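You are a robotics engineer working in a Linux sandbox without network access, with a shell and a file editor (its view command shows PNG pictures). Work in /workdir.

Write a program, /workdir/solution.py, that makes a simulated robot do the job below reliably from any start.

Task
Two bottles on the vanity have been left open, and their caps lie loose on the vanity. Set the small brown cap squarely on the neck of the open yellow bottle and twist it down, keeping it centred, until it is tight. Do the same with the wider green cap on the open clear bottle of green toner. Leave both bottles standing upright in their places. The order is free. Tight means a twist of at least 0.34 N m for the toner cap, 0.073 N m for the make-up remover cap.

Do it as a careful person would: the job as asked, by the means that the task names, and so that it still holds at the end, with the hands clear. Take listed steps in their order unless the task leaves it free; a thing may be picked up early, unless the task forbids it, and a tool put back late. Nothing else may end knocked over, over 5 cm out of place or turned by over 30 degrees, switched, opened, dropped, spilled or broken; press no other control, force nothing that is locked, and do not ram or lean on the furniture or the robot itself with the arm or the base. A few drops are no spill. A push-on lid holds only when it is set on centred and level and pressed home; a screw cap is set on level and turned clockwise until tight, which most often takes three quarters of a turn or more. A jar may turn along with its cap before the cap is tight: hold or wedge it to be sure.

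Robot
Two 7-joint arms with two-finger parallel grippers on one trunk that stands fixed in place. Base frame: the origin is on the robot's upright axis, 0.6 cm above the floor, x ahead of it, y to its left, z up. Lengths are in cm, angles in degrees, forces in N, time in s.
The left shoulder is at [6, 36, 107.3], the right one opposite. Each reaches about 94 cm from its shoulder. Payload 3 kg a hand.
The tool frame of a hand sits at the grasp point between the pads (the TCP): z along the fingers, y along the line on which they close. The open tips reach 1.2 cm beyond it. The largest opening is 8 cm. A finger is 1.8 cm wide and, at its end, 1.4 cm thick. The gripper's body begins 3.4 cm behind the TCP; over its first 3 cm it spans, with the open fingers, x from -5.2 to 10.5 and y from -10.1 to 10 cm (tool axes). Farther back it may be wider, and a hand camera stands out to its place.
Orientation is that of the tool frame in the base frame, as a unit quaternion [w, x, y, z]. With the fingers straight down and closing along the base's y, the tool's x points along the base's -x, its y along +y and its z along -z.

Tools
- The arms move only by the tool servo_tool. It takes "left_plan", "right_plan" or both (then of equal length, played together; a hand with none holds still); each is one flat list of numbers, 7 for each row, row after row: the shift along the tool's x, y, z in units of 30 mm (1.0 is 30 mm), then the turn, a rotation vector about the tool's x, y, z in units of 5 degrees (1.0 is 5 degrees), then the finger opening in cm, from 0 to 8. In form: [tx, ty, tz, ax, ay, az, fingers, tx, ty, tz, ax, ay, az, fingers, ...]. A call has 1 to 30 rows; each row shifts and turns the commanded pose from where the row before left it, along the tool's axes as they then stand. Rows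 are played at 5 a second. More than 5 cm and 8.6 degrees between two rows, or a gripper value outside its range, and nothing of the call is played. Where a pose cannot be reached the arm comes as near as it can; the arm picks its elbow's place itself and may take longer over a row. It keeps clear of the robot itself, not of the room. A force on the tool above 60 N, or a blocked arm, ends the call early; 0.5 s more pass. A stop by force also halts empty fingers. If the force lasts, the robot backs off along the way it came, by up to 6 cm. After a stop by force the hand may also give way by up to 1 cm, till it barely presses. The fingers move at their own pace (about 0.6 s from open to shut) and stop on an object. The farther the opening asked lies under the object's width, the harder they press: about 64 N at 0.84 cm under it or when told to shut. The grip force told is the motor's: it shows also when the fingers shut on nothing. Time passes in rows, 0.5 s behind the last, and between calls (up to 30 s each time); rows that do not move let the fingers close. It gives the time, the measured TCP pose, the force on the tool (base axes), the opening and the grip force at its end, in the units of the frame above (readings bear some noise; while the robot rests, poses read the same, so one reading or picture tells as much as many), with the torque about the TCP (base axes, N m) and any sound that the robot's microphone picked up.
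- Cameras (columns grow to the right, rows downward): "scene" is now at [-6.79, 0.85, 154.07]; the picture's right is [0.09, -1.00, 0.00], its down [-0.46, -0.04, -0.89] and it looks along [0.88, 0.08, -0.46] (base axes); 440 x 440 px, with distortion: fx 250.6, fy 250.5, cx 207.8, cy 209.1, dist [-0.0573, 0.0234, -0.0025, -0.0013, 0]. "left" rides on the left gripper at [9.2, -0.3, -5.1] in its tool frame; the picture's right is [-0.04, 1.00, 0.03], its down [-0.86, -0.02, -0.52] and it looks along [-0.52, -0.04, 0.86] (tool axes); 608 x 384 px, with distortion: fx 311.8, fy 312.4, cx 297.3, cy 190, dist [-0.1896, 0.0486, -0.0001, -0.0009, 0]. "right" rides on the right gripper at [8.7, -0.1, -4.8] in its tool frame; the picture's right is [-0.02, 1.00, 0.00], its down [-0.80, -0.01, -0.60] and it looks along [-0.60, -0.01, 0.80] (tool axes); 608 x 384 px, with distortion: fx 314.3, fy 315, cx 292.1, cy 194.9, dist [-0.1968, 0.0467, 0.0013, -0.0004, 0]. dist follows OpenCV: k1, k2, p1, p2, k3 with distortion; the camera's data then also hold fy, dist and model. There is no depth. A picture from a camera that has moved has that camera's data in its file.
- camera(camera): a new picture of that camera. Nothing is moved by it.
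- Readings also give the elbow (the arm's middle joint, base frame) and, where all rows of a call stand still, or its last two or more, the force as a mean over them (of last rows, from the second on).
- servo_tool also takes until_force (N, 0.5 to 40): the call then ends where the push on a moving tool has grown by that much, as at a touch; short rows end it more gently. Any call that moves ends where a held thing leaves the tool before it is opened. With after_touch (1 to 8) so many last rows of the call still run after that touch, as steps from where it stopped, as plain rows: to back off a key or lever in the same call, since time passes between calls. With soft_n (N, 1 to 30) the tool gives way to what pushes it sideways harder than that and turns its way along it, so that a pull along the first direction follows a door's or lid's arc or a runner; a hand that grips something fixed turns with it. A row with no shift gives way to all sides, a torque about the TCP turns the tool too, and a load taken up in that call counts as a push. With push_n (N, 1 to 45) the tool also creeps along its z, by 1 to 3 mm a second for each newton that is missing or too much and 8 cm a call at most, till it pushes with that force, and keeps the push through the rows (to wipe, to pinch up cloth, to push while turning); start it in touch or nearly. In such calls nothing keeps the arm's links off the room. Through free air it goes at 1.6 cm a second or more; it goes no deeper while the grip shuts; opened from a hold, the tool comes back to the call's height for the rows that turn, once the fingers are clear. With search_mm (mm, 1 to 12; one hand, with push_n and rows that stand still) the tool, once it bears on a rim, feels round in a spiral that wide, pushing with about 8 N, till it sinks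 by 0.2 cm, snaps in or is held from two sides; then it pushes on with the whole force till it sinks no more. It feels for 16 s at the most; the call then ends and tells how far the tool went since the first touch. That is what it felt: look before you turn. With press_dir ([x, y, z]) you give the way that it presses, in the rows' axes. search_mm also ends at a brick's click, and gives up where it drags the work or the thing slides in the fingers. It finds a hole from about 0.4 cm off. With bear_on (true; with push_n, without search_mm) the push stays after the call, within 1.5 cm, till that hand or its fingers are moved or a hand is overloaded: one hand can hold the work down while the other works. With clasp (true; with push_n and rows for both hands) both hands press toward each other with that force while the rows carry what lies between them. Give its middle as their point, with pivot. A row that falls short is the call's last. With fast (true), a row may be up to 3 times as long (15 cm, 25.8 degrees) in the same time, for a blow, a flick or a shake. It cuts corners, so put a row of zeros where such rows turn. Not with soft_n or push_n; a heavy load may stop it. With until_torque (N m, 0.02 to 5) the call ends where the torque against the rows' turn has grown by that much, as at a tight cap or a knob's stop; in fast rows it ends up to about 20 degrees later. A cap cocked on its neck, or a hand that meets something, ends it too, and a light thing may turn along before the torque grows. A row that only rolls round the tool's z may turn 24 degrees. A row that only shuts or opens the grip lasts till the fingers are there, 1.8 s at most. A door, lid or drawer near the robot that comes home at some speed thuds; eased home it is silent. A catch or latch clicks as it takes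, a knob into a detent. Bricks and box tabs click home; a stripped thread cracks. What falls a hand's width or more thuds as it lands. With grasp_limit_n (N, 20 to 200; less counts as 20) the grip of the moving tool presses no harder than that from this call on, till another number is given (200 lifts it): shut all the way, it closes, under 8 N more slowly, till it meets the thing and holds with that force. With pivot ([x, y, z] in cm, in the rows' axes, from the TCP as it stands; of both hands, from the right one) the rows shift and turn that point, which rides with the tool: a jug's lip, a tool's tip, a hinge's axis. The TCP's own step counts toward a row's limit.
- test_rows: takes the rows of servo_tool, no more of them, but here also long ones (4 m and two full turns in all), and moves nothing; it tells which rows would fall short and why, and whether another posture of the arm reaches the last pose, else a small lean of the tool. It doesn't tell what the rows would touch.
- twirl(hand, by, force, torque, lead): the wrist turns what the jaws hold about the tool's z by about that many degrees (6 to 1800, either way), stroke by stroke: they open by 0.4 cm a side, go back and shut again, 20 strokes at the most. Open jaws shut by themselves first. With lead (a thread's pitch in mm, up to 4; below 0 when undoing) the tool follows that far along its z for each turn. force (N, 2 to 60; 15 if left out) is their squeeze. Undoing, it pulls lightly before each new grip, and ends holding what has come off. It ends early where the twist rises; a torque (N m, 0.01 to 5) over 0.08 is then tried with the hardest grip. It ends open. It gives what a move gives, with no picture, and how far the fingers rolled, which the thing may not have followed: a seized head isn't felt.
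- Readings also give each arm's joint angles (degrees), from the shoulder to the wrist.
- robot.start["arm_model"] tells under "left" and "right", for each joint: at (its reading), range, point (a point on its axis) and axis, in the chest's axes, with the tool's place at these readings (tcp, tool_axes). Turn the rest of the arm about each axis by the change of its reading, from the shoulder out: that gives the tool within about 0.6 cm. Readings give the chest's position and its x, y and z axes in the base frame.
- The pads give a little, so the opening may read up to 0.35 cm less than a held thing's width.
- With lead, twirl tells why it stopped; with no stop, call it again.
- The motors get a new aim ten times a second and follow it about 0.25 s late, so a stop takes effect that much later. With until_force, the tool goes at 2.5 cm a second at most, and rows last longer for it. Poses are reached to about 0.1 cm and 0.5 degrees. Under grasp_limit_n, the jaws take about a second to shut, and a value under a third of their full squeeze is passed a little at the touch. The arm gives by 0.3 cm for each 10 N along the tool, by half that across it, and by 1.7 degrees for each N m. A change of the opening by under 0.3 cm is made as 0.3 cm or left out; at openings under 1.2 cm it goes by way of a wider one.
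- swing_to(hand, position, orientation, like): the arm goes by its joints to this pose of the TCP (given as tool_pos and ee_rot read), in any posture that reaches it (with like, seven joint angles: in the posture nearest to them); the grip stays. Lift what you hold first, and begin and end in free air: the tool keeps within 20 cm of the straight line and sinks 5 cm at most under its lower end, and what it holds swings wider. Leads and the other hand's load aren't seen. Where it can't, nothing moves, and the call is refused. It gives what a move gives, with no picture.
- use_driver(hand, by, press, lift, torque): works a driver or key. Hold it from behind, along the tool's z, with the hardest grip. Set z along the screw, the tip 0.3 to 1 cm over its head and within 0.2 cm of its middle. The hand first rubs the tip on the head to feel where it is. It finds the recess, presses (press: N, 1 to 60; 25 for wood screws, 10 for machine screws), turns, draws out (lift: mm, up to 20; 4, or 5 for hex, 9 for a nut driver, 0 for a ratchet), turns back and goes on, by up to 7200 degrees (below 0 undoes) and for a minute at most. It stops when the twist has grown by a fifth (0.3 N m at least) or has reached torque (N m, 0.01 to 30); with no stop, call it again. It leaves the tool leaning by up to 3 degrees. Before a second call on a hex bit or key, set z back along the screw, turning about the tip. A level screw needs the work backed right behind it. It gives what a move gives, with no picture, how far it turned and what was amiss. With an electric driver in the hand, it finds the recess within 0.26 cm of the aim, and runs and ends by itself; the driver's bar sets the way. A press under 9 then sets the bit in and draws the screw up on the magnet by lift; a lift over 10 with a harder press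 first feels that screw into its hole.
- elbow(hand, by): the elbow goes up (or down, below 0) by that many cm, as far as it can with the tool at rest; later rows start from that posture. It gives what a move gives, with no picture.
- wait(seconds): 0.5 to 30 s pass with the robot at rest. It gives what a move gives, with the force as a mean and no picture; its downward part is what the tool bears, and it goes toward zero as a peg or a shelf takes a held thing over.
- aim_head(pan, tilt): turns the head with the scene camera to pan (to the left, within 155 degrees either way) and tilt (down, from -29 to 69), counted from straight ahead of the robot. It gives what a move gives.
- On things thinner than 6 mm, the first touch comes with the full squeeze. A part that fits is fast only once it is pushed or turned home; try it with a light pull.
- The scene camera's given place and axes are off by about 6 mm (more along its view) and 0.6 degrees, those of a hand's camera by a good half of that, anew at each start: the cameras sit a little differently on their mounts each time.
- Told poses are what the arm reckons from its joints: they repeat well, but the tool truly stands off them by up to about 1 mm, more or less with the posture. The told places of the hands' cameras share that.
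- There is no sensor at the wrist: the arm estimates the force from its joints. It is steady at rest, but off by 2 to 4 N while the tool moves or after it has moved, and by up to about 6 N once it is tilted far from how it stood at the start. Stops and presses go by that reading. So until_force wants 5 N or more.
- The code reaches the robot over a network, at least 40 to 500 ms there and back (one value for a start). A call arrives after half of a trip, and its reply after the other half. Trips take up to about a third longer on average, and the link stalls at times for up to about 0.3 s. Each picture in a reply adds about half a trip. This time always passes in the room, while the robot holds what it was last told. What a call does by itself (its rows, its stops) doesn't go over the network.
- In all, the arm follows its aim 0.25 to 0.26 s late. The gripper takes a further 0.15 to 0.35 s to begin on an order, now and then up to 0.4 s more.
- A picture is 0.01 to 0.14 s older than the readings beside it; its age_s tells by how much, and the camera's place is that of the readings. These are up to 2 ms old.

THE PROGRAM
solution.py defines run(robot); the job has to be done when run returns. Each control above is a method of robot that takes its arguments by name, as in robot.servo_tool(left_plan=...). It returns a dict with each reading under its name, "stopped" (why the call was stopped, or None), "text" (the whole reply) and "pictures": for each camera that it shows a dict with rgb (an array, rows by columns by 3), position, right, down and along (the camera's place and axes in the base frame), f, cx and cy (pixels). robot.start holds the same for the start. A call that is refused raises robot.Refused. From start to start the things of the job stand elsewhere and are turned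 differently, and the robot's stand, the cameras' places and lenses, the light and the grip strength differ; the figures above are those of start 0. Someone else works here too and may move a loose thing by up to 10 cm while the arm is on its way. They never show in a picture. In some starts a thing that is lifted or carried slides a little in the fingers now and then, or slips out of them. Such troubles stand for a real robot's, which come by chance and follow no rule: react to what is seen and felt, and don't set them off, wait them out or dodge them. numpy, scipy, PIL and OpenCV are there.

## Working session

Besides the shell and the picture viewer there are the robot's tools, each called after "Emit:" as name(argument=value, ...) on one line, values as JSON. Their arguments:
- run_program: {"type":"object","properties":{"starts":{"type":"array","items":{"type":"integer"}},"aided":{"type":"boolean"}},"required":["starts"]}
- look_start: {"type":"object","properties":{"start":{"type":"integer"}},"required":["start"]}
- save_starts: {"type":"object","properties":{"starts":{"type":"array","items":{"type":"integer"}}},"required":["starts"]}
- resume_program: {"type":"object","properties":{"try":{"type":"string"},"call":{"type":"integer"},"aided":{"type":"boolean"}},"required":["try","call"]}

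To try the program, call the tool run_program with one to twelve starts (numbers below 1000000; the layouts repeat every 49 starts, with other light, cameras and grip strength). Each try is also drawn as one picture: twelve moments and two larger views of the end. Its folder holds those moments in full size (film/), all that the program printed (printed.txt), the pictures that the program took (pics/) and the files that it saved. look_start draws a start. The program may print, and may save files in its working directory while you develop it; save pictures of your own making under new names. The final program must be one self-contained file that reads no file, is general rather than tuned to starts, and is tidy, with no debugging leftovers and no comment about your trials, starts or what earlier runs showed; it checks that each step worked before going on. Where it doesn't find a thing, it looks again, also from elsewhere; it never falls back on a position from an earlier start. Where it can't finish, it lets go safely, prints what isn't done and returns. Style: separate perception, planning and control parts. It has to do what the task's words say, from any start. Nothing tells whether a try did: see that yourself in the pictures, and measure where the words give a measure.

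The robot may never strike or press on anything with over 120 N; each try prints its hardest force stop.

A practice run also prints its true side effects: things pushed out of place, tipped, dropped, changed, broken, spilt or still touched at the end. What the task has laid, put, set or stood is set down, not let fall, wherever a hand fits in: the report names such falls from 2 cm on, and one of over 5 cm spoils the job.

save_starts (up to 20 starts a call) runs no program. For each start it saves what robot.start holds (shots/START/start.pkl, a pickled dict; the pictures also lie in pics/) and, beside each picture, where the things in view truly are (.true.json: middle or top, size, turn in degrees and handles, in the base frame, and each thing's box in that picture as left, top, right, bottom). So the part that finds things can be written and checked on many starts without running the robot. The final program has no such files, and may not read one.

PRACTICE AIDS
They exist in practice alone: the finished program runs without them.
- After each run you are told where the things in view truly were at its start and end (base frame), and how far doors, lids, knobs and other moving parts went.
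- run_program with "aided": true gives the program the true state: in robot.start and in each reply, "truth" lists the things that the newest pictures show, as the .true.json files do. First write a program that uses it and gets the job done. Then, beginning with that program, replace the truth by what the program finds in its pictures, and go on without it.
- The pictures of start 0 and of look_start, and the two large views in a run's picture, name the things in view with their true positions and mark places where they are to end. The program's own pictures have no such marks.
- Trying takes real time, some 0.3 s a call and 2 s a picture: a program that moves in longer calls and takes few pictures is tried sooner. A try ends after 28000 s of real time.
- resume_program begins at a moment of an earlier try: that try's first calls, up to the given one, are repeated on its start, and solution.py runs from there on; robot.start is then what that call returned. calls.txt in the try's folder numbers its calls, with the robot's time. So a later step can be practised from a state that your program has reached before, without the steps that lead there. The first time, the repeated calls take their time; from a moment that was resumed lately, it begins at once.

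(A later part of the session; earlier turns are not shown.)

```bash
cd /workdir; cat src/d_ctl.py
```

```text
# ======================================================================================
# Control
# ======================================================================================

ATTEMPTS = 4


class Trouble(Exception):
    """A step did not work."""


class Hand:
    """One arm with its gripper and camera."""

    def __init__(self, robot, side, vision):
        self.robot, self.side, self.vision = robot, side, vision
        self.reading = robot.start
        self.opening = 8.0

    @property
    def pose(self):
        w, x, y, z = self.reading[f"{self.side}_ee_rot"]
        return Pose(np.array(self.reading[f"{self.side}_tool_pos"]), Rotation.from_quat([x, y, z, w]).as_matrix())

    @property
    def gap(self):
        return self.reading[f"{self.side}_finger_gap"]

    def holds(self, shape):
        return self.opening == 0 and -0.45 < self.gap - 2 * shape.radius < 0.25

    def look(self):
        self.reading = self.robot.wait(seconds=0.5)
        return self.vision.view(self.side, self.robot.camera(camera=self.side)["pictures"][self.side])

    def play(self, rows, **options):
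        """Plays rows of shift and turn, in the tool's axes. Returns why it stopped early, or None."""
        plan = np.column_stack([np.array(rows) / [3, 3, 3, 5, 5, 5], np.full(len(rows), self.opening)])
        for chunk in np.array_split(plan, -(-len(plan) // 30)):
            self.reading = self.robot.servo_tool(**{f"{self.side}_plan": chunk.ravel().tolist()}, **options)
            if self.reading["stopped"]:
                break
        return self.reading["stopped"]

    def move(self, goal, step=2.5, **options):
        """Goes straight toward a pose, step cm a row. Returns why it stopped early, or None."""
        now = self.pose
        shift = goal.position - now.position
        turn = Rotation.from_matrix(now.axes.T @ goal.axes).as_rotvec(degrees=True)
        count = int(max(np.linalg.norm(shift) / step, np.linalg.norm(turn) / 7.0)) + 1
        stages = now.axes @ Rotation.from_rotvec(np.outer(np.arange(count) / count, turn), degrees=True).as_matrix()
        return self.play([np.append(shift @ axes, turn) / count for axes in stages], **options)

    def go(self, goal, step=2.5, within=1.5, **options):
        """A move that has to arrive."""
        stopped = self.move(goal, step, **options)
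        if stopped or np.linalg.norm(self.pose.position - goal.position) > within:
            raise Trouble(f"the {self.side} hand did not arrive ({stopped or 'out of reach'})")

    def settle(self, goal):
        """Goes to a pose and trims what is left of the error."""
        for _ in range(4):
            self.go(goal, step=0.7)
            self.reading = self.robot.wait(seconds=0.5)
            if flat_distance(self.pose.position, goal.position) < 0.035:
                break

    def rise(self, z):
        if self.pose.position[2] < z - 0.5:
            self.move(self.pose.at_height(z), step=1.5)

    def travel(self, goal, z):
        """Goes up to the height z, across and down to the goal."""
        self.rise(z)
        self.go(goal.at_height(max(z, goal.position[2])), within=5.0)
        if goal.position[2] < z:
            self.go(goal, step=1.5)

    def swing(self, goal, like):
        x, y, z, w = Rotation.from_matrix(goal.axes).as_quat().tolist()
        self.reading = self.robot.swing_to(hand=self.side, position=goal.position.tolist(),
                                           orientation=[w, x, y, z], like=like)

    def touch_down(self, expected):
        """Lowers what the hand holds till it bears on something, about expected cm further down.

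        A touch that comes early is tried again, since the force reading wanders in motion.
        """
        floor = self.pose.shifted(-expected * UP)
        for _ in range(ATTEMPTS):
            before = self.pose.position[2]
            if not self.move(floor.shifted(-1.0 * UP), step=0.14, until_force=6):
                return False
            height = self.pose.position[2]
            if height < floor.position[2] + 0.4 or before - height < 0.2:
                break
        return True

    def press(self, force, **options):
        return self.play(np.zeros((5, 6)), push_n=force, press_dir=(-UP @ self.pose.axes).tolist(), **options)

    def open(self, opening):
        self.opening = opening
        self.play(np.zeros((1, 6)))

    def close(self, force):
        self.opening = 0
        self.play(np.zeros((1, 6)), grasp_limit_n=force)

    def twirl(self, by, **options):
        """One stroke that ends open. Returns how far it turned and whether the twist stopped it."""
        self.reading = self.robot.twirl(hand=self.side, by=by, force=20, **options)
        self.opening = self.gap
        stopped = self.reading["stopped"]
        if stopped and "twist" not in stopped:
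            raise Trouble(f"the twisting was cut short ({stopped})")
        return abs(self.reading["fingers rolled"]), bool(stopped)


class Job:
    """The sequence of the work, and what is known of the things meanwhile."""

    def __init__(self, robot):
        self.setbacks = (Trouble, robot.Refused)
        self.vision = Vision()
        self.left, self.right = Hand(robot, "left", self.vision), Hand(robot, "right", self.vision)
        lens = (robot.start["pictures"]["left"]["position"] - self.left.pose.position) @ self.left.pose.axes
        self.camera_reach = lens[0] + 2.2
        self.bench = self.clutter = None
        self.things = {}            # by name: the bottles, and the caps while they lie loose
        self.homes = {}             # by name: where each bottle was first taken from
        self.tight = set()          # names of the bottles whose caps are tight
        self.swerve = 0.0           # by which the left hand's heading avoids other things

    # ---- the whole job

    def run(self):
        if self.attempt(self.survey):
            tasks = [task for task in TASKS if task.bottle.name in self.things]
            tasks.sort(key=lambda task: self.bench.from_base(self.bottle(task).foot)[0])
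            for task in tasks:
                self.attempt(self.close_bottle, task)
                self.attempt(self.free_right_hand, task)
                if task is not tasks[-1]:
                    self.attempt(self.park, task)
            for task in reversed(tasks):
                self.attempt(self.return_home, task)
            self.attempt(self.clear_left_hand)
        self.report()

    def attempt(self, step, *arguments):
        try:
            step(*arguments)
        except self.setbacks as setback:
            print(f"{step.__name__.replace('_', ' ')}: {setback}")
            return False
        return True

    def report(self):
        undone = []
        for task in TASKS:
            name = task.bottle.name
            if name not in self.tight:
                undone.append(f"the {task.cap.name} is not tight on the {name}")
            if name not in self.things:
                undone.append(f"the {name} is not seen standing")
            elif name in self.homes and flat_distance(self.bottle(task).foot, self.homes[name]) > 1.5:
                undone.append(f"the {name} is not back in its place")
        print("Not done: " + "; ".join(undone) if undone else "Both caps are tight and both bottles are back.")

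    # ---- looking

    def bottle(self, task):
        if task.bottle.name not in self.things:
            raise Trouble(f"the {task.bottle.name} is not seen standing")
        return self.things[task.bottle.name]

    def others(self, *shapes):
        return [thing for name, thing in self.things.items() if name not in [shape.name for shape in shapes]]

    def height(self, above_counter):
        return self.bench.origin[2] + above_counter

    def look_from(self, place, heading, dip):
        self.right.rise(self.height(OVER_BOTTLES))
        self.right.move(look_pose(self.bench, place, heading, dip))
        return self.right.look()

    def counter_grid(self):
        return self.bench.to_base(grid([-9, -35, 0.1], [28, 30, 0.1], 0.5))

    def survey(self):
        """Finds the counter's height, the mat, the bottles and the caps."""
        self.left.go(Pose(np.array([45.0, 35.0, 122.0]), attitude(0)))
        self.left.swing(LEFT_REST, LEFT_POSTURE)
        views = []
        for position, heading, dip in FIRST_LOOKS:
            self.right.move(Pose(np.array(position, float), attitude(heading, dip)))
            views.append(self.right.look())
            if len(views) >= 3 and self.locate_bench(views):
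                break
        else:
            raise Trouble("the vanity with its mat was not found")
        views += [self.look_from(*look) for look in SURVEY_LOOKS]
        found = [self.vision.find(shape, views, self.counter_grid(), witnesses=3) for shape in SHAPES]
        found = self.vision.calibrate([thing for thing in found if thing], views)
        self.things = {thing.shape.name: thing for thing in found}
        for shape in SHAPES:
            if shape.name not in self.things:
                self.attempt(self.search, shape)
        self.clutter = self.vision.find_clutter(views, self.bench, self.others())

    def locate_bench(self, views):
        space = grid([46, -30, 78], [96, 30, 94], 1.0)
        for shape in (GREEN_CAP, REMOVER):
            thing = self.vision.find(shape, views, space, witnesses=2)
            self.bench = thing and self.vision.find_bench(views, at_height(space.mean(axis=(0, 1, 2)), thing.foot[2]))
            if self.bench:
                return True
        return False

    def search(self, shape):
        """Looks for a thing from one place after another, in the end with the left hand out of sight."""
        self.things.pop(shape.name, None)
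        for _ in range(2):
            views = []
            for look in SEARCH_LOOKS:
                views.append(self.look_from(*look))
                thing = len(views) > 1 and self.vision.find(shape, views[-4:], self.counter_grid(), witnesses=2)
                if thing:
                    self.things[shape.name] = thing
                    return
            self.clear_left_hand()
        raise Trouble(f"the {shape.name} was not found")

    # ---- the left hand and the bottles

    def bottle_grip(self, task, foot):
        return plan_bottle_grip(self.bench, foot, task.waist, self.camera_reach, self.swerve)

    def face_bottle(self, task):
        """Brings the open left hand before a bottle and measures where it stands."""
        for _ in range(ATTEMPTS):
            bottle = self.bottle(task)
            balls = thing_balls(self.others(bottle.shape))

            def room(swerve):
                grip = plan_bottle_grip(self.bench, bottle.foot, task.waist, self.camera_reach, swerve)
                return min(0.5, *(clearance(grip.backed_off(back), BOTTLE_OPENING, balls) for back in range(8)))

            self.swerve = max((0, -12, 10, -25), key=room)
            if room(self.swerve) < 0:
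                raise Trouble(f"there is no room to grip the {bottle.shape.name}")
            stand = self.bottle_grip(task, bottle.foot).backed_off(STAND_OFF).shifted(0.3 * UP)
            self.left.opening = BOTTLE_OPENING
            if flat_distance(self.left.pose.position, stand.position) > 3:
                self.left.travel(stand, self.height(LEFT_OVER_BOTTLES))
            seen = self.vision.measure(bottle, [self.left.look(), self.right.look()], (0.3, 0.3, 0.1))
            if seen:
                self.things[bottle.shape.name] = seen
                return
            self.clear_left_hand()
            self.search(bottle.shape)
            self.rest_right_hand()
        raise Trouble(f"the {task.bottle.name} does not stay where it was seen")

    def take_bottle(self, task):
        """Grips a bottle where it stands, unless it is held already."""
        for _ in range(ATTEMPTS):
            if self.left.holds(task.bottle) and flat_distance(self.left.pose.position, self.bottle(task).foot) < 1.5:
                self.homes.setdefault(task.bottle.name, self.bottle(task).foot)
                return
            self.release_bottle()
            self.face_bottle(task)
            grip = self.bottle_grip(task, self.bottle(task).foot)
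            self.left.go(grip.backed_off(4.0), step=1.0)
            if self.left.move(grip, step=0.5, until_force=9):
                self.left.go(grip.backed_off(STAND_OFF), step=1.0)
                continue
            self.left.settle(grip)
            self.left.close(40)
        raise Trouble(f"the {task.bottle.name} could not be gripped")

    def release_bottle(self):
        if self.left.opening == 0:
            self.left.open(BOTTLE_OPENING)
            self.left.go(self.left.pose.backed_off(STAND_OFF).shifted(0.3 * UP), step=0.8)

    def bring(self, task, goal):
        """Stands a bottle at the goal, taking a fresh grip whenever it has slid in the fingers."""
        for _ in range(3 * ATTEMPTS):
            if flat_distance(self.bottle(task).foot, goal) < 1.0:
                return
            self.take_bottle(task)
            try:
                self.carry(task, goal)
            finally:
                self.set_down(task)
            self.face_bottle(task)
        raise Trouble(f"the {task.bottle.name} could not be brought to its spot")

    def carry(self, task, goal):
        """Carries the held bottle toward the goal, stage by stage, for as long as it sits firmly."""
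        bottle, gap = self.bottle(task), self.left.gap
        stripe = self.vision.stripe(bottle, self.left.look())
        offset = bottle.foot - self.left.pose.position
        route = [bottle.foot] + plan_route(self.bench, bottle.foot, goal)
        hurdle = max([0] + [thing.shape.height for thing in self.others(bottle.shape) if in_the_way(thing, route)])
        if hurdle > GREEN_CAP.height:
            raise Trouble(f"the other bottle is in the way of the {bottle.shape.name}")
        z = self.height(max(LIFT, hurdle + 1.2))
        for stage in route:
            stopped = self.left.move(self.bottle_grip(task, at_height(stage, z)), step=0.8)
            view = self.left.look()
            held = Thing(bottle.shape, self.left.pose.position + offset)
            if stopped or self.left.gap < gap - 0.12 or self.vision.slide(stripe, self.vision.stripe(held, view)) > 1.2:
                return

    def set_down(self, task):
        self.left.touch_down(self.left.pose.position[2] - self.height(task.waist))
        foot = at_height(self.left.pose.position, self.height(0.1))
        self.things[task.bottle.name] = Thing(self.bottle(task).shape, foot)
        self.release_bottle()

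    def park(self, task):
        """Stands a bottle at the right end of the strip, out of the way of the other one."""
        self.bring(task, plan_spot(self.bench, range(-21, -29, -1), self.others(task.bottle), self.clutter, room=12.5))

    def return_home(self, task):
        if task.bottle.name in self.homes:
            self.bring(task, self.homes[task.bottle.name])

    def clear_left_hand(self):
        self.release_bottle()
        self.left.travel(LEFT_REST, self.height(LEFT_OVER_BOTTLES))

    # ---- the right hand and the caps

    def close_bottle(self, task):
        for _ in range(ATTEMPTS):
            if self.attempt(self.set_cap_on, task):
                self.tighten(task)
                return
            self.right.rise(self.height(OVER_BOTTLES))
        raise Trouble(f"the {task.cap.name} could not be set on")

    def set_cap_on(self, task):
        """Ends with the bottle held at the work spot and the cap seated on its neck."""
        spot = plan_work_spot(self.bench, self.others(task.bottle, task.cap), self.clutter)
        if not self.right.holds(task.cap):
            cap = self.things.get(task.cap.name)
            route = plan_route(self.bench, self.bottle(task).foot, spot)
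            if cap and flat_distance(cap.foot, spot) > 11 and not in_the_way(cap, route):
                self.bring(task, spot)
            self.take_bottle(task)
            self.pick_cap(task.cap)
        self.right.travel(Pose(spot + (OVER_BOTTLES + 1) * UP, attitude(25)), self.height(OVER_BOTTLES))
        self.bring(task, spot)
        self.take_bottle(task)
        self.seat_cap(task)

    def pick_cap(self, shape):
        opening = 2 * shape.radius + CAP_PLAY
        for _ in range(ATTEMPTS):
            self.right.open(opening)
            if shape.name not in self.things:
                self.search(shape)
            cap = self.things[shape.name]
            grip = self.cap_grip(cap)
            self.right.travel(grip.shifted(17 * UP), self.height(OVER_BOTTLES))
            views = []
            for above in (6.0, 2.5, 0.0):
                views.append(self.right.look())
                if not self.vision.measure(cap, views[-1:], (0.2, 0.2, 0.05), learn=False):
                    break
                cap = self.vision.measure(cap, views[-1:], (0.3, 0.3, 0.1), learn=above == 0)
                grip = Pose(self.vision.top(cap) - 0.75 * UP, grip.axes)
                if above:
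                    self.right.go(grip.shifted(above * UP), step=1.5)
            else:
                self.right.move(grip, step=0.4, until_force=8)
                if self.right.pose.position[2] < grip.position[2] + 0.7:
                    self.right.close(25)
            del self.things[shape.name]
            if self.right.holds(shape):
                self.right.move(self.right.pose.shifted(2 * UP), step=0.5)
                if self.held_cap(shape):
                    return
        raise Trouble(f"the {shape.name} could not be picked up")

    def cap_grip(self, cap):
        """A clear grip on a cap; the left hand makes way if it has to."""
        balls, top = thing_balls(self.others(cap.shape)), self.vision.top(cap)
        left = hand_balls(self.left.pose, self.left.gap)
        grip = plan_cap_grip(cap, top, np.concatenate([balls, left]), self.clutter)
        if not grip:
            self.clear_left_hand()
            grip = plan_cap_grip(cap, top, balls, self.clutter)
        if not grip:
            raise Trouble(f"there is no clear way to the {cap.shape.name}")
        return grip

    def held_cap(self, shape):
        """The cap as it sits between the right fingers, or None if it isn't there."""
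        view, pose = self.right.look(), self.right.pose
        if not self.right.holds(shape):
            return None
        for depth in (0.75, -0.3):
            guess = Thing(shape, pose.position - (shape.height - depth) * UP)
            cap = self.vision.measure(guess, [view], (0.5, 0.5, 0.7), lean=10.0, learn=False)
            if cap and cap.tilt < 3.5:
                level = Thing(shape, cap.foot, -pose.axes[:2, 2])
                return self.vision.measure(level, [view], (0.5, 0.5, 0.7), learn=False) or cap
            if cap:
                return cap
        raise Trouble(f"the {shape.name} cannot be made out between the fingers")

    def seat_cap(self, task):
        """Measures neck and cap, lowers the cap over the neck and checks that it has sunk home."""
        bottle, views = self.bottle(task), []
        for heading, above in ((25, 5.0), (85, 3.5), (TWIST_HEADING, 2.5)):
            self.right.go(Pose(self.vision.top(bottle) + (task.cap.height + above - 0.5) * UP, attitude(heading)))
            views.append(self.right.look())
        bottle = self.vision.measure(bottle, views, (0.3, 0.3, 0.15), lean=1.0)
        if not bottle or bottle.tilt > 3:
            self.release_bottle()
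            raise Trouble(f"the {task.bottle.name} is not seen upright in the left hand")
        mouth = self.vision.top(bottle)
        cap = self.held_cap(task.cap)
        if not cap:
            raise Trouble(f"the {task.cap.name} has slipped out")
        over = level_cap_pose(self.right.pose, cap, mouth, TWIST_HEADING)
        self.right.settle(over.shifted(0.3 * UP))
        self.right.touch_down(0.3 + task.seat)
        if over.position[2] - self.right.pose.position[2] < task.seat - 0.4:
            self.right.press(8, search_mm=4)
        else:
            self.right.press(6)
        cap = self.held_cap(task.cap)
        if not cap or mouth[2] - cap.foot[2] < task.seat - 0.4 or flat_distance(cap.foot, mouth) > 0.7:
            raise Trouble(f"the {task.cap.name} did not sink over the neck")
        self.things[task.bottle.name] = bottle

    def tighten(self, task):
        """Twists the seated cap stroke by stroke, each from over the neck's middle, till it is tight."""
        bottle = self.bottle(task)
        top = self.vision.top(bottle) + (task.cap.height - task.seat) * UP
        self.things[task.bottle.name] = replace(bottle, shape=task.capped)
        self.right.open(2 * task.cap.radius + CAP_PLAY)
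        turned, tight = 0.0, False
        while not tight:
            if turned > 900:
                raise Trouble(f"the {task.cap.name} turns without getting tight")
            self.right.settle(Pose(top - (0.5 + 0.4 * min(turned, 270) / 360) * UP, attitude(TWIST_HEADING)))
            rolled, tight = self.right.twirl(STROKE, torque=task.torque, lead=4)
            turned += rolled
        self.tight.add(task.bottle.name)

    def free_right_hand(self, task):
        self.rest_right_hand()

    def rest_right_hand(self):
        self.right.travel(look_pose(self.bench, *RIGHT_REST), self.height(OVER_BOTTLES))


def run(robot):
    Job(robot).run()
```

```bash
cd /workdir; cat dev/harness.py dev/build.sh dev/lg.py dev/see.py; ls runs 2>/dev/null; ls -d */
```

```text
# ---------------- development harness
import pickle as _pk, sys as _sys, time as _time, traceback as _tb
np.set_printoptions(suppress=True, precision=2, linewidth=200)
_TN={'toner bottle':'toner bottle','yellow bottle':'make-up remover bottle','green cap':'toner cap','brown cap':'make-up remover cap'}
_T={}; _LOG=[]; _OUT=[]
def _say(*a): _OUT.append(' '.join(str(x) for x in a))
def _where():
    n=[f.name for f in _tb.extract_stack() if f.name in Job.__dict__ and f.name not in('run','attempt')]
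    return '/'.join(n[-2:])
def _foot(name):
    t=_T.get(_TN[name])
    return None if t is None else np.array([*t['centre'][:2],t['centre'][2]])
class _Proxy:
    def __init__(s,r): s._r=r; s.start=r.start; s.Refused=r.Refused; s.n=0
    def __getattr__(s,k):
        f=getattr(s._r,k)
        def call(**kw):
            r=f(**kw); s.n+=1
            _LOG.append((k,kw,{a:({c:{x:y for x,y in p.items() if x!='rgb'} for c,p in b.items()} if a=='pictures' else b) for a,b in r.items()}))
            if k=='camera':
                for t in r.get('truth') or []:
                    if t['name'] in _TN.values():
                        o=_T.get(t['name']); _T[t['name']]=t
                        if o is None or np.linalg.norm(np.subtract(o['centre'],t['centre']))>.15 or abs(o['tilt']-t['tilt'])>1 or abs(o['yaw']-t['yaw'])>3: _say('     TRUE',t['name'],t['centre'],t['yaw'],t['tilt'])
            elif k!='wait':
                h=kw.get('hand') or ('left' if 'left_plan' in kw else 'right')
                o={a:b for a,b in kw.items() if a in('until_force','push_n','search_mm','grasp_limit_n','by')}
                ex={a:b for a,b in r.items() if b and not a.startswith(('left','right','chest','head')) and a not in('text','t','truth','pictures','stopped')}
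                _say(s.n,r['t'],_where(),h[0].upper(),np.array(r[h+'_tool_pos']),'F',np.array(r[h+'_wrist_force']),'g',r[h+'_finger_gap'],o or '',ex or '',('STOP '+r['stopped'][:110]) if r['stopped'] else '')
            return r
        return call
def _spy():
    fit=Vision._fit
    def f(self,things,views,*a,**k):
        out,sup=fit(self,things,views,*a,**k); self._sup=sup; return out,sup
    Vision._fit=f
    def wrap(name):
        g=getattr(Vision,name)
        def w(self,*a,**k):
            r=g(self,*a,**k)
            for t in (r if isinstance(r,list) else [r]):
                if isinstance(t,Thing):
                    c=_foot(t.shape.name); hh=[x for x in SHAPES if x.name==t.shape.name][0].height
                    _say('     SEE',name,t.shape.name,t.foot,'tilt %.1f'%t.tilt,'err',None if c is None else t.point(hh/2)-c,'sup',self._sup[0] if name=='measure' else '')
                else: _say('     SEE',name,t,getattr(getattr(a[0],'shape',a[0]),'name',''),getattr(self,'_sup','') if t is None else '')
            return r
        setattr(Vision,name,w)
    for n in('find','measure','calibrate','find_bench'): wrap(n)
    sl=Vision.slide
    def slide(a,b):
        r=sl(a,b)
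        if r>.15: _say('     SLIDE',r)
        return r
    Vision.slide=staticmethod(slide)
_spy()
_run=run
def run(robot):
    _T.clear(); _LOG.clear(); _OUT.clear()
    _LOG.append(('start',{},{a:({c:{x:y for x,y in p.items() if x!='rgb'} for c,p in b.items()} if a=='pictures' else b) for a,b in robot.start.items()}))
    try: _run(_Proxy(robot))
    finally:
        if not getattr(robot,'is_replay',False) is True:
            _pk.dump(_LOG,open('log.pkl','wb')); open('trace.txt','w').write('\n'.join(_OUT)+'\n')
#!/bin/bash
cd /workdir
cat src/a_head.py src/b_see.py src/c_plan.py src/d_ctl.py > solution.py
if [ "$1" != final ]; then cat dev/harness.py $1 >> solution.py; fi
python3 -m pyflakes solution.py 2>/dev/null; python3 -c "import solution" && wc -l solution.py
import pickle,glob,sys,numpy as np
from PIL import Image
def load(run):
    d='/workdir/runs/'+run; L=pickle.load(open(d+'/log.pkl','rb'))
    fs=sorted([f for f in glob.glob(d+'/pics/*.png') if '/000_' not in f],key=lambda f:int(f.split('/')[-1].split('_')[0]))
    idx=[i for i,l in enumerate(L) if l[0]=='camera']
    return L,dict(zip(idx,fs))
def pic(L,F,i,cam=None):
    i=min(k for k in F if k>=i and (cam is None or L[k][1]['camera']==cam))
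    c=L[i][1]['camera']; return c,dict(L[i][2]['pictures'][c],rgb=np.array(Image.open(F[i]).convert('RGB')))
if __name__=='__main__':
    from mont import mont
    # lg.py cols scale run:i,i,i ...
    ims=[]
    for a in sys.argv[3:]:
        r,ii=a.split(':'); L,F=load(r)
        ims+=[pic(L,F,int(i.strip('lr')),{'l':'left','r':'right'}.get(i[-1]))[1]['rgb'] for i in ii.split(',')]
    mont(ims,'/workdir/dev/a.png',int(sys.argv[1]),float(sys.argv[2]))
exec(open('/workdir/src/a_head.py').read()); exec(open('/workdir/src/b_see.py').read())
from data import *
np.set_printoptions(suppress=True,precision=2,linewidth=200)
TN={TONER:'toner bottle',REMOVER:'make-up remover bottle',GREEN_CAP:'toner cap',BROWN_CAP:'make-up remover cap'}
def tfoot(T,sh):
    t=T[TN[sh]]; return np.array([*t['centre'][:2],(t['centre'][2]+sum(t['foot_top_z']))/3-t['size'][2]/2])
def draw(V,view,things,sc=4,pad=14,size=None):
    allp=[];E=[]
    for t in things:
        vals=np.concatenate([V.state[V._mount_slots(view)],V.state[V._size_slots(t.shape)],t.foot,t.lean])
        for part in t.shape.parts:
            pts=surface_points(part); rim,n=outline(pts,V._pixels(view,t.shape,pts,vals)); px=V._pixels(view,t.shape,rim,vals)
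            e,f=nearest_edges(view,part.colour,px,n,2.5); allp.append(px); E.append(e[f&view.shows(px)])
    P=np.concatenate(allp); Pc=np.clip(P,0,[607,383]); lo=np.maximum(Pc.min(0)-pad,0).astype(int); hi=np.minimum(Pc.max(0)+pad,[608,384]).astype(int)
    if size: sc=size/max(hi-lo)
    im=np.clip(view.rgb[lo[1]:hi[1],lo[0]:hi[0]]*200,0,255).astype(np.uint8); im=cv2.resize(im,None,fx=sc,fy=sc,interpolation=cv2.INTER_CUBIC)
    for Q,c in ((P,(255,0,0)),(np.concatenate(E),(0,60,255))):
        for q in Q: cv2.circle(im,tuple(int(x) for x in ((q-lo+.5)*sc-.5).round()),1,c,-1)
    return im
003_start0
004_start0
005_start0
006_start0
007_start0
008_start0
009_start0
010_start1
010_start10
010_start11
010_start12
010_start2
010_start3
010_start4
010_start5
010_start6
010_start7
010_start8
010_start9
011_start13
011_start14
011_start17
011_start22
011_start23
011_start26
011_start28
011_start30
012_start14
013_start14
dev/
pics/
runs/
shots/
src/
start0/
```

```bash
cd /workdir; ls runs/012_start14; cut -c1-190 runs/012_start14/trace.txt | sed -n 1,175p | grep -v "SEE find" | tail -110
```

```text
calls.txt
film
film.png
log.pkl
pics
printed.txt
solution.py
trace.txt
40 60.7 set_cap_on/pick_cap R [58.79  5.97 90.04] F [-1.5  0.   1.8] g 5.61   
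     SEE measure green cap [58.84  5.93 85.28] tilt 0.0 err [-0.06 -0.07  0.08] sup [1.]
     SEE measure green cap [58.84  5.93 85.28] tilt 0.0 err [-0.06 -0.07  0.08] sup [1.]
43 64.3 set_cap_on/pick_cap R [58.89  5.9  87.5 ] F [-0.4 -0.3  2.1] g 5.61 {'until_force': 8}  
44 66.2 set_cap_on/pick_cap R [58.9   5.9  87.51] F [-0.3 -0.3  2.2] g 3.96 {'grasp_limit_n': 25}  
45 67.9 set_cap_on/pick_cap R [58.9   5.9  89.53] F [-0.4 -0.8  0.9] g 3.96   
     TRUE toner cap [58.9, 6.0, 88.7] -88.0 0
     SEE measure green cap [58.86  5.92 87.23] tilt 0.4 err [-0.05 -0.07  0.03] sup [0.73]
     SEE measure green cap [58.85  5.93 87.22] tilt 0.1 err [-0.05 -0.07  0.02] sup [0.72]
48 71.5 close_bottle/set_cap_on R [58.85  6.01 99.52] F [-0.2  1.4  0.8] g 3.46  {'stopped in row 7 (right hand)': 'the held thing left the tool; the commanded pose is now the measured one'}
49 73.7 close_bottle/set_cap_on R [ 58.15  11.61 111.1 ] F [-0.3 -0.3  2. ] g 0.0  {'heard': 'thud'} 
52 76.5 bring/carry L [72.12 18.19 99.11] F [ 1.4 -0.6 -2.1] g 4.16   
     TRUE toner bottle [72.2, 18.2, 96.1] 10.0 0
55 79.9 bring/carry L [68.01 17.92 99.1 ] F [ 1.8 -0.6 -2.1] g 4.16   
     TRUE toner bottle [68.1, 17.9, 96.1] 10.0 0
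58 83.2 bring/carry L [63.85 17.71 99.18] F [ 1.  -1.  -1.7] g 4.16   
     TRUE toner bottle [63.9, 17.7, 96.2] 10.0 0
61 86.6 bring/carry L [59.76 17.36 99.13] F [ 1.9 -0.1 -1.2] g 4.16   
     TRUE toner bottle [59.8, 17.4, 96.1] 10.0 0
64 89.5 bring/carry L [58.97 14.49 99.15] F [ 1.1  1.2 -1.6] g 4.16   
     TRUE toner bottle [59.0, 14.5, 96.1] 10.0 0
67 92.5 bring/carry L [58.19 11.64 99.13] F [ 0.2  0.4 -1.8] g 4.16   
     TRUE toner bottle [58.2, 11.6, 96.1] 10.0 0
70 98.7 bring/set_down L [58.13 11.66 96.59] F [ 0.2 -0.7  0.5] g 4.16 {'until_force': 6} {'stopped in row 20 (left hand)': "the force on the tool changed by as much as was asked; the comman
71 99.8 set_down/release_bottle L [58.13 11.66 96.58] F [ 0.1 -0.5  0.7] g 5.54   
72 102.3 set_down/release_bottle L [55.15 17.98 96.9 ] F [ 1.3 -1.2 -0.7] g 5.54   
     TRUE toner bottle [58.2, 11.7, 93.6] 10.0 0
     SEE measure toner bottle [58.14 11.72 85.21] tilt 0.0 err [-0.06  0.02  0.01] sup [0.61 0.88]
     SEE measure toner bottle [58.13 11.72 85.21] tilt 0.0 err [-0.07  0.02  0.01] sup [0.56 0.88]
81 109.9 set_cap_on/take_bottle L [56.44 15.38 96.63] F [ 1.3  0.  -0.8] g 5.54   
82 112.4 set_cap_on/take_bottle L [58.15 11.7  96.55] F [-0.1  0.6 -1. ] g 5.54 {'until_force': 9}  
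83 113.3 set_cap_on/take_bottle L [58.12 11.74 96.59] F [ 0.8 -0.6 -0.4] g 5.54   
85 116.3 set_cap_on/take_bottle L [58.12 11.75 96.61] F [ 0.6 -0.6 -0.7] g 4.16 {'grasp_limit_n': 40}  
86 117.4 set_cap_on/seat_cap R [ 58.17  11.74 109.5 ] F [0.  0.3 1.3] g 0.0   
89 121.3 set_cap_on/seat_cap R [ 58.14  11.75 107.92] F [-1.1  0.9  1.7] g 0.0   
92 125.3 set_cap_on/seat_cap R [ 58.21  11.71 106.92] F [-0.4 -0.2  1.5] g 0.0   
     SEE measure toner bottle [58.24 11.67 85.17] tilt 0.3 err [ 0.   -0.01 -0.03] sup [0.83 0.84 0.89]
97 129.7 close_bottle R [ 58.13  11.74 110.17] F [-2.   0.7 -0.2] g 0.0   
98 131.0 set_cap_on/pick_cap R [ 58.14  11.73 110.14] F [-2.2  0.4 -0.2] g 5.54   
99 134.3 search/look_from R [ 62.     0.87 112.1 ] F [-1.   0.5  0.5] g 5.54   
102 138.3 search/look_from R [ 62.65   4.96 112.03] F [-1.7  1.2  1.5] g 5.54   
105 141.4 search/look_from R [ 57.07  12.56 113.04] F [-1.1  1.3  1.5] g 5.54   
108 145.9 search/look_from R [ 53.23  -4.78 113.07] F [-0.8  1.1  0.7] g 5.54   
111 150.2 search/look_from R [ 69.22  -3.65 113.23] F [-1.   0.8  1.1] g 5.54   
114 155.2 search/look_from R [ 63.74 -11.05 112.09] F [-2.   1.3  2. ] g 5.54   
117 161.3 search/look_from R [ 64.61   5.04 112.03] F [-0.5  1.4  0.8] g 5.54   
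120 166.5 search/look_from R [ 58.93  14.69 112.11] F [-1.4  0.9  0.4] g 5.54   
123 169.6 clear_left_hand/release_bottle L [58.12 11.75 96.61] F [ 0.7 -0.1 -1.4] g 5.54   
124 172.1 clear_left_hand/release_bottle L [55.16 18.07 96.93] F [ 1.7 -2.2 -0.8] g 5.54   
125 175.4 search/clear_left_hand L [ 55.07  17.92 113.87] F [  3.7  -2.8 -45.2] g 5.54   
126 177.5 search/clear_left_hand L [ 55.18  34.12 119.64] F [ 1.1 -1.1  0. ] g 5.54   
127 179.4 search/look_from R [ 61.86   0.91 112.14] F [-2.   0.6  0.7] g 5.54   
130 183.4 search/look_from R [ 62.68   4.93 112.17] F [-1.   1.5  0.2] g 5.54   
133 186.7 search/look_from R [ 57.06  12.56 113.11] F [-1.2  0.   1. ] g 5.54   
136 191.4 search/look_from R [ 53.3   -4.75 113.12] F [-0.6  0.8  1.5] g 5.54   
139 195.9 search/look_from R [ 69.21  -3.56 113.17] F [-1.6 -0.1  1.1] g 5.54   
142 200.9 search/look_from R [ 63.74 -11.11 112.15] F [-0.2  0.8  1.9] g 5.54   
145 207.1 search/look_from R [ 64.64   5.02 112.13] F [-2.7  1.3  1.6] g 5.54   
148 212.2 search/look_from R [ 58.96  14.78 112.08] F [-1.9  0.1  2.4] g 5.54   
151 215.0 search/clear_left_hand L [ 55.    33.99 118.06] F [ 1.6 -0.1  1. ] g 5.54   
152 217.3 take_bottle/face_bottle L [ 55.44  21.33 115.78] F [ 1.6  0.4 -0.4] g 5.54  {'stops so far': '1, the hardest at 65 N', 'stopped in row 7 (left hand)': 'the force on the tool passed
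153 218.9 take_bottle/face_bottle L [ 55.34  19.76 115.43] F [ 3.6 31.2  7.4] g 5.35  {'stops so far': '1, the hardest at 65 N'} 
154 222.3 take_bottle/face_bottle L [55.15 16.78 96.58] F [ 0.9 -0.1  0. ] g 5.51  {'stops so far': '1, the hardest at 65 N'} 
     SEE measure toner bottle [58.18 11.7  85.22] tilt 0.0 err [-0.02 -0.    0.02] sup [0.7 0.8]
159 226.6 set_cap_on/take_bottle L [56.48 15.24 96.6 ] F [ 0.  -0.2 -0.2] g 5.51  {'stops so far': '1, the hardest at 65 N'} 
160 228.9 set_cap_on/take_bottle L [58.21 11.73 96.65] F [ 1.7  1.  -0.2] g 5.51 {'until_force': 9} {'stops so far': '1, the hardest at 65 N'} 
161 229.8 set_cap_on/take_bottle L [58.23 11.75 96.7 ] F [ 1.7  0.4 -0.9] g 5.51  {'stops so far': '1, the hardest at 65 N'} 
163 231.9 set_cap_on/take_bottle L [58.17 11.7  96.57] F [ 1.4 -0.7 -0.2] g 5.51  {'stops so far': '1, the hardest at 65 N'} 
165 234.9 set_cap_on/take_bottle L [58.17 11.71 96.54] F [ 1.6 -0.6 -0.3] g 4.16 {'grasp_limit_n': 40} {'stops so far': '1, the hardest at 65 N'} 
166 235.8 set_cap_on/pick_cap R [ 60.02  12.42 111.57] F [-1.5  0.8  1.4] g 5.54  {'stops so far': '1, the hardest at 65 N'} 
167 237.5 search/look_from R [ 61.88   0.85 112.14] F [-0.5  1.5  1. ] g 5.54  {'stops so far': '1, the hardest at 65 N'} 
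170 241.5 search/look_from R [ 62.63   4.95 112.13] F [-2.4  1.7  1.5] g 5.54  {'stops so far': '1, the hardest at 65 N'} 
173 244.6 search/look_from R [ 57.12  12.5  113.13] F [-1.4  2.2  0.8] g 5.54  {'stops so far': '1, the hardest at 65 N'} 
176 249.1 search/look_from R [ 53.2   -4.71 113.08] F [-0.3  1.1  0.8] g 5.54  {'stops so far': '1, the hardest at 65 N'} 
179 253.5 search/look_from R [ 69.28  -3.65 113.06] F [-1.9  0.8  0.1] g 5.54  {'stops so far': '1, the hardest at 65 N'} 
182 258.6 search/look_from R [ 63.72 -11.07 112.11] F [-1.1  1.5  0.9] g 5.54  {'stops so far': '1, the hardest at 65 N'} 
185 263.9 search/look_from R [ 64.44   0.17 112.07] F [-1.7  0.6  1.2] g 5.54  {'stops so far': '1, the hardest at 65 N'} 
188 266.6 search/look_from R [ 64.34   0.39 112.21] F [-1.4  0.4  0.9] g 5.54  {'stops so far': '1, the hardest at 65 N'} 
191 269.8 clear_left_hand/release_bottle L [58.17 11.72 96.54] F [ 1.9 -1.  -0.8] g 5.54  {'stops so far': '1, the hardest at 65 N'} 
192 272.3 clear_left_hand/release_bottle L [55.18 18.03 96.89] F [ 0.9 -1.4 -0.9] g 5.54  {'stops so far': '1, the hardest at 65 N'} 
193 275.6 search/clear_left_hand L [ 55.18  18.06 115.08] F [ 1.3 -0.6 -1.6] g 5.54  {'stops so far': '1, the hardest at 65 N'} 
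194 277.6 search/clear_left_hand L [ 54.99  33.98 117.95] F [ 1.3 -2.  -0.3] g 5.54  {'stops so far': '1, the hardest at 65 N'} 
195 279.9 search/look_from R [ 61.88   0.86 112.09] F [-0.8  0.7  0.2] g 5.54  {'stops so far': '1, the hardest at 65 N'} 
198 282.9 search/look_from R [ 62.3    2.07 112.17] F [-0.9 -0.4 -0.2] g 5.54  {'stops so far': '1, the hardest at 65 N'} 
201 285.5 search/look_from R [ 62.17   2.16 112.16] F [-0.3  0.3  0. ] g 5.54  {'stops so far': '1, the hardest at 65 N'} 
204 288.9 search/look_from R [ 53.29  -4.76 113.18] F [-0.7  1.   0.2] g 5.54  {'stops so far': '1, the hardest at 65 N'} 
207 293.2 search/look_from R [ 69.3   -3.61 113.06] F [-2.   1.5  0.5] g 5.54  {'stops so far': '1, the hardest at 65 N'} 
210 298.3 search/look_from R [ 63.77 -11.05 112.16] F [-0.7  0.7  0.5] g 5.54  {'stops so far': '1, the hardest at 65 N'} 
213 303.6 search/look_from R [ 64.37   0.34 112.07] F [-1.9  1.2  0.7] g 5.54  {'stops so far': '1, the hardest at 65 N'} 
216 306.4 search/look_from R [ 64.31   0.47 112.16] F [-0.8  0.2  0.9] g 5.54  {'stops so far': '1, the hardest at 65 N'} 
219 309.1 search/clear_left_hand L [ 54.98  33.94 118.06] F [ 0.6 -1.2 -1.6] g 5.54  {'stops so far': '1, the hardest at 65 N'} 
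220 312.4 free_right_hand/rest_right_hand R [ 58.94 -29.4  115.11] F [-1.2  0.8  1.7] g 5.54  {'stops so far': '1, the hardest at 65 N'} 
221 314.5 take_bottle/face_bottle L [ 55.28  18.08 115.07] F [ 1.5  0.1 -1.1] g 5.54  {'stops so far': '1, the hardest at 65 N'} 
222 317.8 take_bottle/face_bottle L [55.2  18.06 96.93] F [ 1.3 -1.1  0.1] g 5.54  {'stops so far': '1, the hardest at 65 N'} 
     SEE measure toner bottle [58.17 11.78 85.19] tilt 0.0 err [-0.03 -0.02 -0.01] sup [0.67 0.64]
227 322.2 bring/take_bottle L [56.53 15.31 96.59] F [ 0.7 -1.4 -0.8] g 5.54  {'stops so far': '1, the hardest at 65 N'} 
228 324.5 bring/take_bottle L [58.14 11.88 96.52] F [ 0.7  0.7 -0.7] g 5.54 {'until_force': 9} {'stops so far': '1, the hardest at 65 N'} 
229 325.4 bring/take_bottle L [58.13 11.76 96.62] F [ 1.   1.1 -0.7] g 5.54  {'stops so far': '1, the hardest at 65 N'} 
231 327.5 bring/take_bottle L [58.22 11.75 96.6 ] F [ 0.6  0.8 -1.1] g 5.54  {'stops so far': '1, the hardest at 65 N'} 
233 329.6 bring/take_bottle L [58.22 11.87 96.62] F [ 1.   0.4 -1.5] g 5.54  {'stops so far': '1, the hardest at 65 N'} 
235 331.6 bring/take_bottle L [58.1  11.77 96.59] F [ 1.9 -0.1 -0.8] g 5.54  {'stops so far': '1, the hardest at 65 N'} 
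237 334.6 bring/take_bottle L [58.12 11.78 96.56] F [ 2.4 -0.7 -0.8] g 4.16 {'grasp_limit_n': 40} {'stops so far': '1, the hardest at 65 N'} 
240 337.6 bring/carry L [58.23 11.73 99.16] F [ 2.  -1.1 -2.8] g 3.76  {'stops so far': '1, the hardest at 65 N'} 
243 340.3 bring/set_down L [58.19 11.75 99.16] F [ 2.  -1.7 -2.9] g 3.76 {'until_force': 6} {'stops so far': '1, the hardest at 65 N', 'stopped in row 3 (left hand)': "the force on the tool 
244 341.4 set_down/release_bottle L [58.2  11.75 99.16] F [ 1.8 -1.6 -2.5] g 5.54  {'stops so far': '1, the hardest at 65 N'} 
245 343.9 set_down/release_bottle L [55.17 18.08 99.43] F [ 1.9 -2.3 -0.6] g 5.54  {'stops so far': '1, the hardest at 65 N'} 
     TRUE toner bottle [58.0, 11.8, 93.6] 7.0 0
     SEE measure toner bottle [58.04 11.83 85.2 ] tilt 0.0 err [ 0.04  0.03 -0.  ] sup [0.61 0.61]
     SEE measure toner bottle [58.03 11.84 85.2 ] tilt 0.0 err [ 0.03  0.04 -0.  ] sup [0.69 0.61]
254 351.7 bring/take_bottle L [56.36 15.45 96.6 ] F [ 0.5 -0.4 -0.8] g 5.54  {'stops so far': '1, the hardest at 65 N'} 
```

View /workdir/start0/pics/000_scene.png

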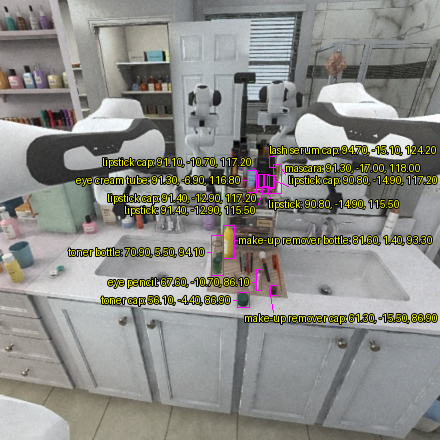

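```bash
cd /workdir; cat dev/proto.py | head -150; cat dev/slips.py
```

```text
import numpy as np, pickle, cv2
from scipy.spatial.transform import Rotation as Rot

def quat_R(q): return Rot.from_quat([q[1],q[2],q[3],q[0]]).as_matrix()
def R_quat(R):
    q=Rot.from_matrix(R).as_quat(); return [q[3],q[0],q[1],q[2]]
def Rz(a): return Rot.from_euler('z',a,degrees=True).as_matrix()
def Ry(a): return Rot.from_euler('y',a,degrees=True).as_matrix()
np.set_printoptions(suppress=True)
DOWN=np.diag([-1.,1,-1])
def att(heading,dip=90): return Rz(heading)@Ry(dip-90)@DOWN
class Bot:
    def __init__(s,robot):
        s.r=robot; s.s=robot.start; s.log=[]
    def pose(s,h): return np.array(s.s[h+'_tool_pos']),quat_R(s.s[h+'_ee_rot'])
    def rows(s,h,p,R,g,step=3.,turn=7.):
        p0,R0=s.pose(h)
        rv=Rot.from_matrix(R0.T@R).as_rotvec()
        n=int(max(1,np.ceil(np.linalg.norm(p-p0)/step),np.ceil(np.degrees(np.linalg.norm(rv))/turn)))
        out=[]
        for i in range(n):
            Ri=R0@Rot.from_rotvec(rv*i/n).as_matrix()
            out.append(list(Ri.T@(p-p0)/n/3)+list(np.degrees(rv)/n/5)+[g])
        return out
    def play(s,h,rows,**k):
        for i in range(0,len(rows),30):
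            s.s=s.r.servo_tool(**{h+'_plan':[float(x) for r in rows[i:i+30] for x in r]},**k)
            if s.s['stopped']: s.txt('STOP',s.s['stopped'][:230]); break
        return s.s
    def move(s,h,p,R,g=8,step=3.,turn=7.,**k):
        p=np.array(p,float)
        s.play(h,s.rows(h,p,R,g,step,turn),**k)
        p1,R1=s.pose(h)
        s.txt(h,'to',p.round(2),'err',(p1-p).round(2),round(np.degrees(Rot.from_matrix(R1.T@R).magnitude()),2),'q',s.s[h+'_joint angles'],'F',s.s[h+'_wrist_force'],'gap',s.s[h+'_finger_gap'],'t',s.s['t'],list(s.s.get('pictures',{})))
        return s.s
    def pic(s,c,tag=''):
        r=s.r.camera(camera=c)
        s.log.append(dict(tag=tag,cam=c,pic=r['pictures'][c],truth=r.get('truth'),state={k:v for k,v in s.s.items() if k not in('pictures','truth')}))
        return r
    def show(s,h,tag=''):
        d=s.s; p,R=s.pose(h)
        extra={k:v for k,v in d.items() if not k.startswith(('left','right','chest','head','stopped')) and k not in('text','t','truth','pictures') and v}
        s.txt(tag,h,p,'hd %.1f'%np.degrees(np.arctan2(-R[1,0],-R[0,0])),'F',d[h+'_wrist_force'],'T',d[h+'_wrist_torque'],'gap',d[h+'_finger_gap'],d[h+'_finger_force'],'t',d['t'],extra)
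    def grip(s,h,g,n=1,**k):
        s.play(h,[[0]*6+[g]]*n,**k); s.show(h,'grip')
    def txt(s,*a): print(*a,file=open('trace.txt','a'))

def D(h): return np.array([np.cos(np.radians(h)),np.sin(np.radians(h)),0])
Z=np.array([0,0,1.])
def run(robot):
    b=Bot(robot)
    try: job(b,robot)
    finally: pickle.dump(b.log,open('log.pkl','wb'))
def job(b,robot):
    T={}
    def pic(tag,c='right'):
        r=b.pic(c,tag)
        for t in r['truth']: T[t['name']]=t
        b.txt('  PIC',tag,[(t['name'][0]+t['name'][-3:],t['centre'],t['yaw'],t['tilt']) for t in r['truth'] if 'toner' in t['name'] or 'remover' in t['name']])
    C=lambda n:np.array(T[n]['centre'])
    robot.aim_head(pan=0,tilt=42)
    b.move('left',[45,35,122],att(0))
    b.s=robot.swing_to(hand='left',position=[55,32,116],orientation=R_quat(att(-65,10)),like=[0,0,0,130,110,70,-130])
    b.move('right',[55,0,122],att(0)); pic('s0')
    b.move('right',[66,-12,120],att(70)); pic('s1'); pic('scene','scene')
    m=(C('toner bottle')+C('toner cap')+C('make-up remover bottle')+C('make-up remover cap'))/4
    zm=T['toner bottle']['foot_top_z'][0]; m[2]=zm
    b.move('right',m-D(120)*8+Z*28,att(120)); pic('s2')
    b.move('right',m-D(40)*22+Z*27,att(40,65)); pic('s3')
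    b.move('right',m-D(-20)*12+Z*28,att(-20)); pic('s4')
    E=min([t for l in b.log for t in l['truth'] if t['name']=='eye pencil'],key=lambda t:t['centre'][0])
    yaw=E['yaw']+8; u,v=D(yaw),D(yaw+90); F=np.array(E['centre'])-8.2*u+4.58*v
    W=F-u*4+v*5; P=F-u*4-v*25
    def pick(n,top,g,hd):
        for k in range(3):
            c=C(n)
            b.move('right',[c[0],c[1],zm+23],att(hd-60),g=g); pic('high')
            b.move('right',[c[0],c[1],zm+21],att(hd),g=g)
            b.move('right',c+Z*6,att(hd),g=g); pic('hover')
            if np.linalg.norm(C(n)-c)<.2: break
            b.move('right',[c[0],c[1],zm+23],att(hd),g=g)
        b.move('right',c+Z*(top-.45),att(hd),g=g,step=1.5)
        b.grip('right',0,grasp_limit_n=25); pic('gripped')
        b.move('right',c+Z*3,att(hd),g=0,step=1)
        b.move('right',[c[0],c[1],zm+25],att(hd),g=0,step=2); pic('lifted')
        return b.s['right_finger_gap']>1
    def take(n,A,h):
        for k in range(3):
            t=C(n); G=np.array([t[0],t[1],zm+h])
            b.move('left',G-D(-65)*7+Z*.5,A,step=2)
            b.move('right',G-D(60)*14+Z*(26-h),att(60,75)); pic('pre'); pic('preL','left')
            if np.linalg.norm(C(n)-t)<.2: break
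        b.move('left',G,A,step=1,g=7); pic('around')
        b.grip('left',0,grasp_limit_n=40); pic('held','left')
        return G
    def carry(A,*pts):
        p=b.pose('left')[0]; z=p[2]+1.2
        b.move('left',p+Z*1.2,A,g=0,step=.4)
        for q in pts: b.move('left',[q[0],q[1],z],A,g=0,step=1)
        pic('carried','left')
        b.move('left',[q[0],q[1],z-2.5],A,g=0,step=.15,until_force=6); pic('down','left')
    def screw(n,cn,top,tq):
        b.move('right',[W[0],W[1],zm+24],att(75),g=0); pic('neck')
        b.move('right',[W[0],W[1],zm+top+6],att(150),g=0); pic('neck')
        t=C(n); off=C(cn)-b.pose('right')[0]
        b.move('right',[t[0]-off[0],t[1]-off[1],zm+top+3],att(145),g=0); pic('over')
        b.play('right',[[0,0,.15/3,0,0,0,0]]*30,until_force=6); b.show('right')
        b.play('right',[[0]*7]*8,push_n=8,search_mm=4); b.show('right'); pic('seated')
        for i in range(9):
            b.s=robot.twirl(hand='right',by=60,force=20,torque=tq,lead=4); b.show('right','twirl'); st=b.s['stopped']; b.txt(st)
            p,R=b.pose('right'); b.play('right',b.rows('right',p,att(145),b.s['right_finger_gap'],turn=8))
            if st: break
        pic('tight')
        b.move('right',[p[0],p[1],zm+26],att(145),g=6); pic('capped')
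    def leave(A):
        b.grip('left',7); p=b.pose('left')[0]; b.move('left',p-D(-65)*7+Z*.5,A,step=1.5)
    A1,A2=att(-65,10),att(-65,18)
    G1=take('toner bottle',A1,11.5)
    if not pick('toner cap',1.5,6,70): b.txt('LOST'); pic('lost','scene'); return
    carry(A1,W); screw('toner bottle','toner cap',16.8,.55)
    b.move('right',[48,-15,zm+38],att(90))
    carry(A1,P); leave(A1)
    b.move('left',[G1[0]-3,G1[1]+10,zm+13],A2)
    G2=take('make-up remover bottle',A2,10)
    if not pick('make-up remover cap',1.2,4.5,15): b.txt('LOST'); pic('lost','scene'); return
    carry(A2,G1,W); screw('make-up remover bottle','make-up remover cap',15.2,.25)
    b.move('right',[48,-15,zm+38],att(90))
    carry(A2,G1,G2); leave(A2)
    b.move('left',[G1[0]-3,G1[1]+10,zm+13],A2)
    t=C('toner bottle'); G=np.array([P[0],P[1],zm+11.3])
    b.move('left',G-D(-65)*7+Z*.5,A1,step=2); b.move('left',G,A1,step=1,g=7); b.grip('left',0,grasp_limit_n=40)
    carry(A1,W,G1); leave(A1)
    b.move('left',[55,32,116],A1); b.move('right',[55,0,122],att(0)); pic('end')
import pickle,sys,glob,numpy as np
sys.path.insert(0,'/workdir/dev')
from base import *
for d in sorted(glob.glob('/workdir/runs/'+sys.argv[1]+'_start*')):
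    L=pickle.load(open(d+'/log.pkl','rb'))
    print(d[-8:])
    prev={}
    for l in L:
        s=l['state']; T={t['name']:t for t in l['truth']}
        for h,ns in (('left',('toner bottle','make-up remover bottle')),('right',('toner cap','make-up remover cap'))):
            p=np.array(s[h+'_tool_pos'])
            for n in ns:
                if n not in T: continue
                o=np.array(T[n]['centre'])-p
                held=s[h+'_finger_force']>5 and np.linalg.norm(o[:2])<3
                if held:
                    if prev.get(n,(0,))[0]=='h' and np.linalg.norm(o-prev[n][1])>.3: print('  slide',l['tag'],s['t'],n,prev[n][1].round(1),o.round(1),T[n]['tilt'])
                    prev[n]=('h',o)
                else:
                    c=np.array(T[n]['centre'])
                    if prev.get(n,(0,))[0]=='f' and np.linalg.norm(c-prev[n][1])>.5 and 'bottle' in n or (prev.get(n,(0,))[0]=='f' and np.linalg.norm(c-prev[n][1])>.5 and c[2]<92): print('  moved',l['tag'],s['t'],n,prev[n][1],c)
                    prev[n]=('f',c)
        for h in('left','right'):
            if np.linalg.norm(s[h+'_wrist_force'])>8: print('  force',l['tag'],h,s[h+'_wrist_force'],s[h+'_tool_pos'])
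```

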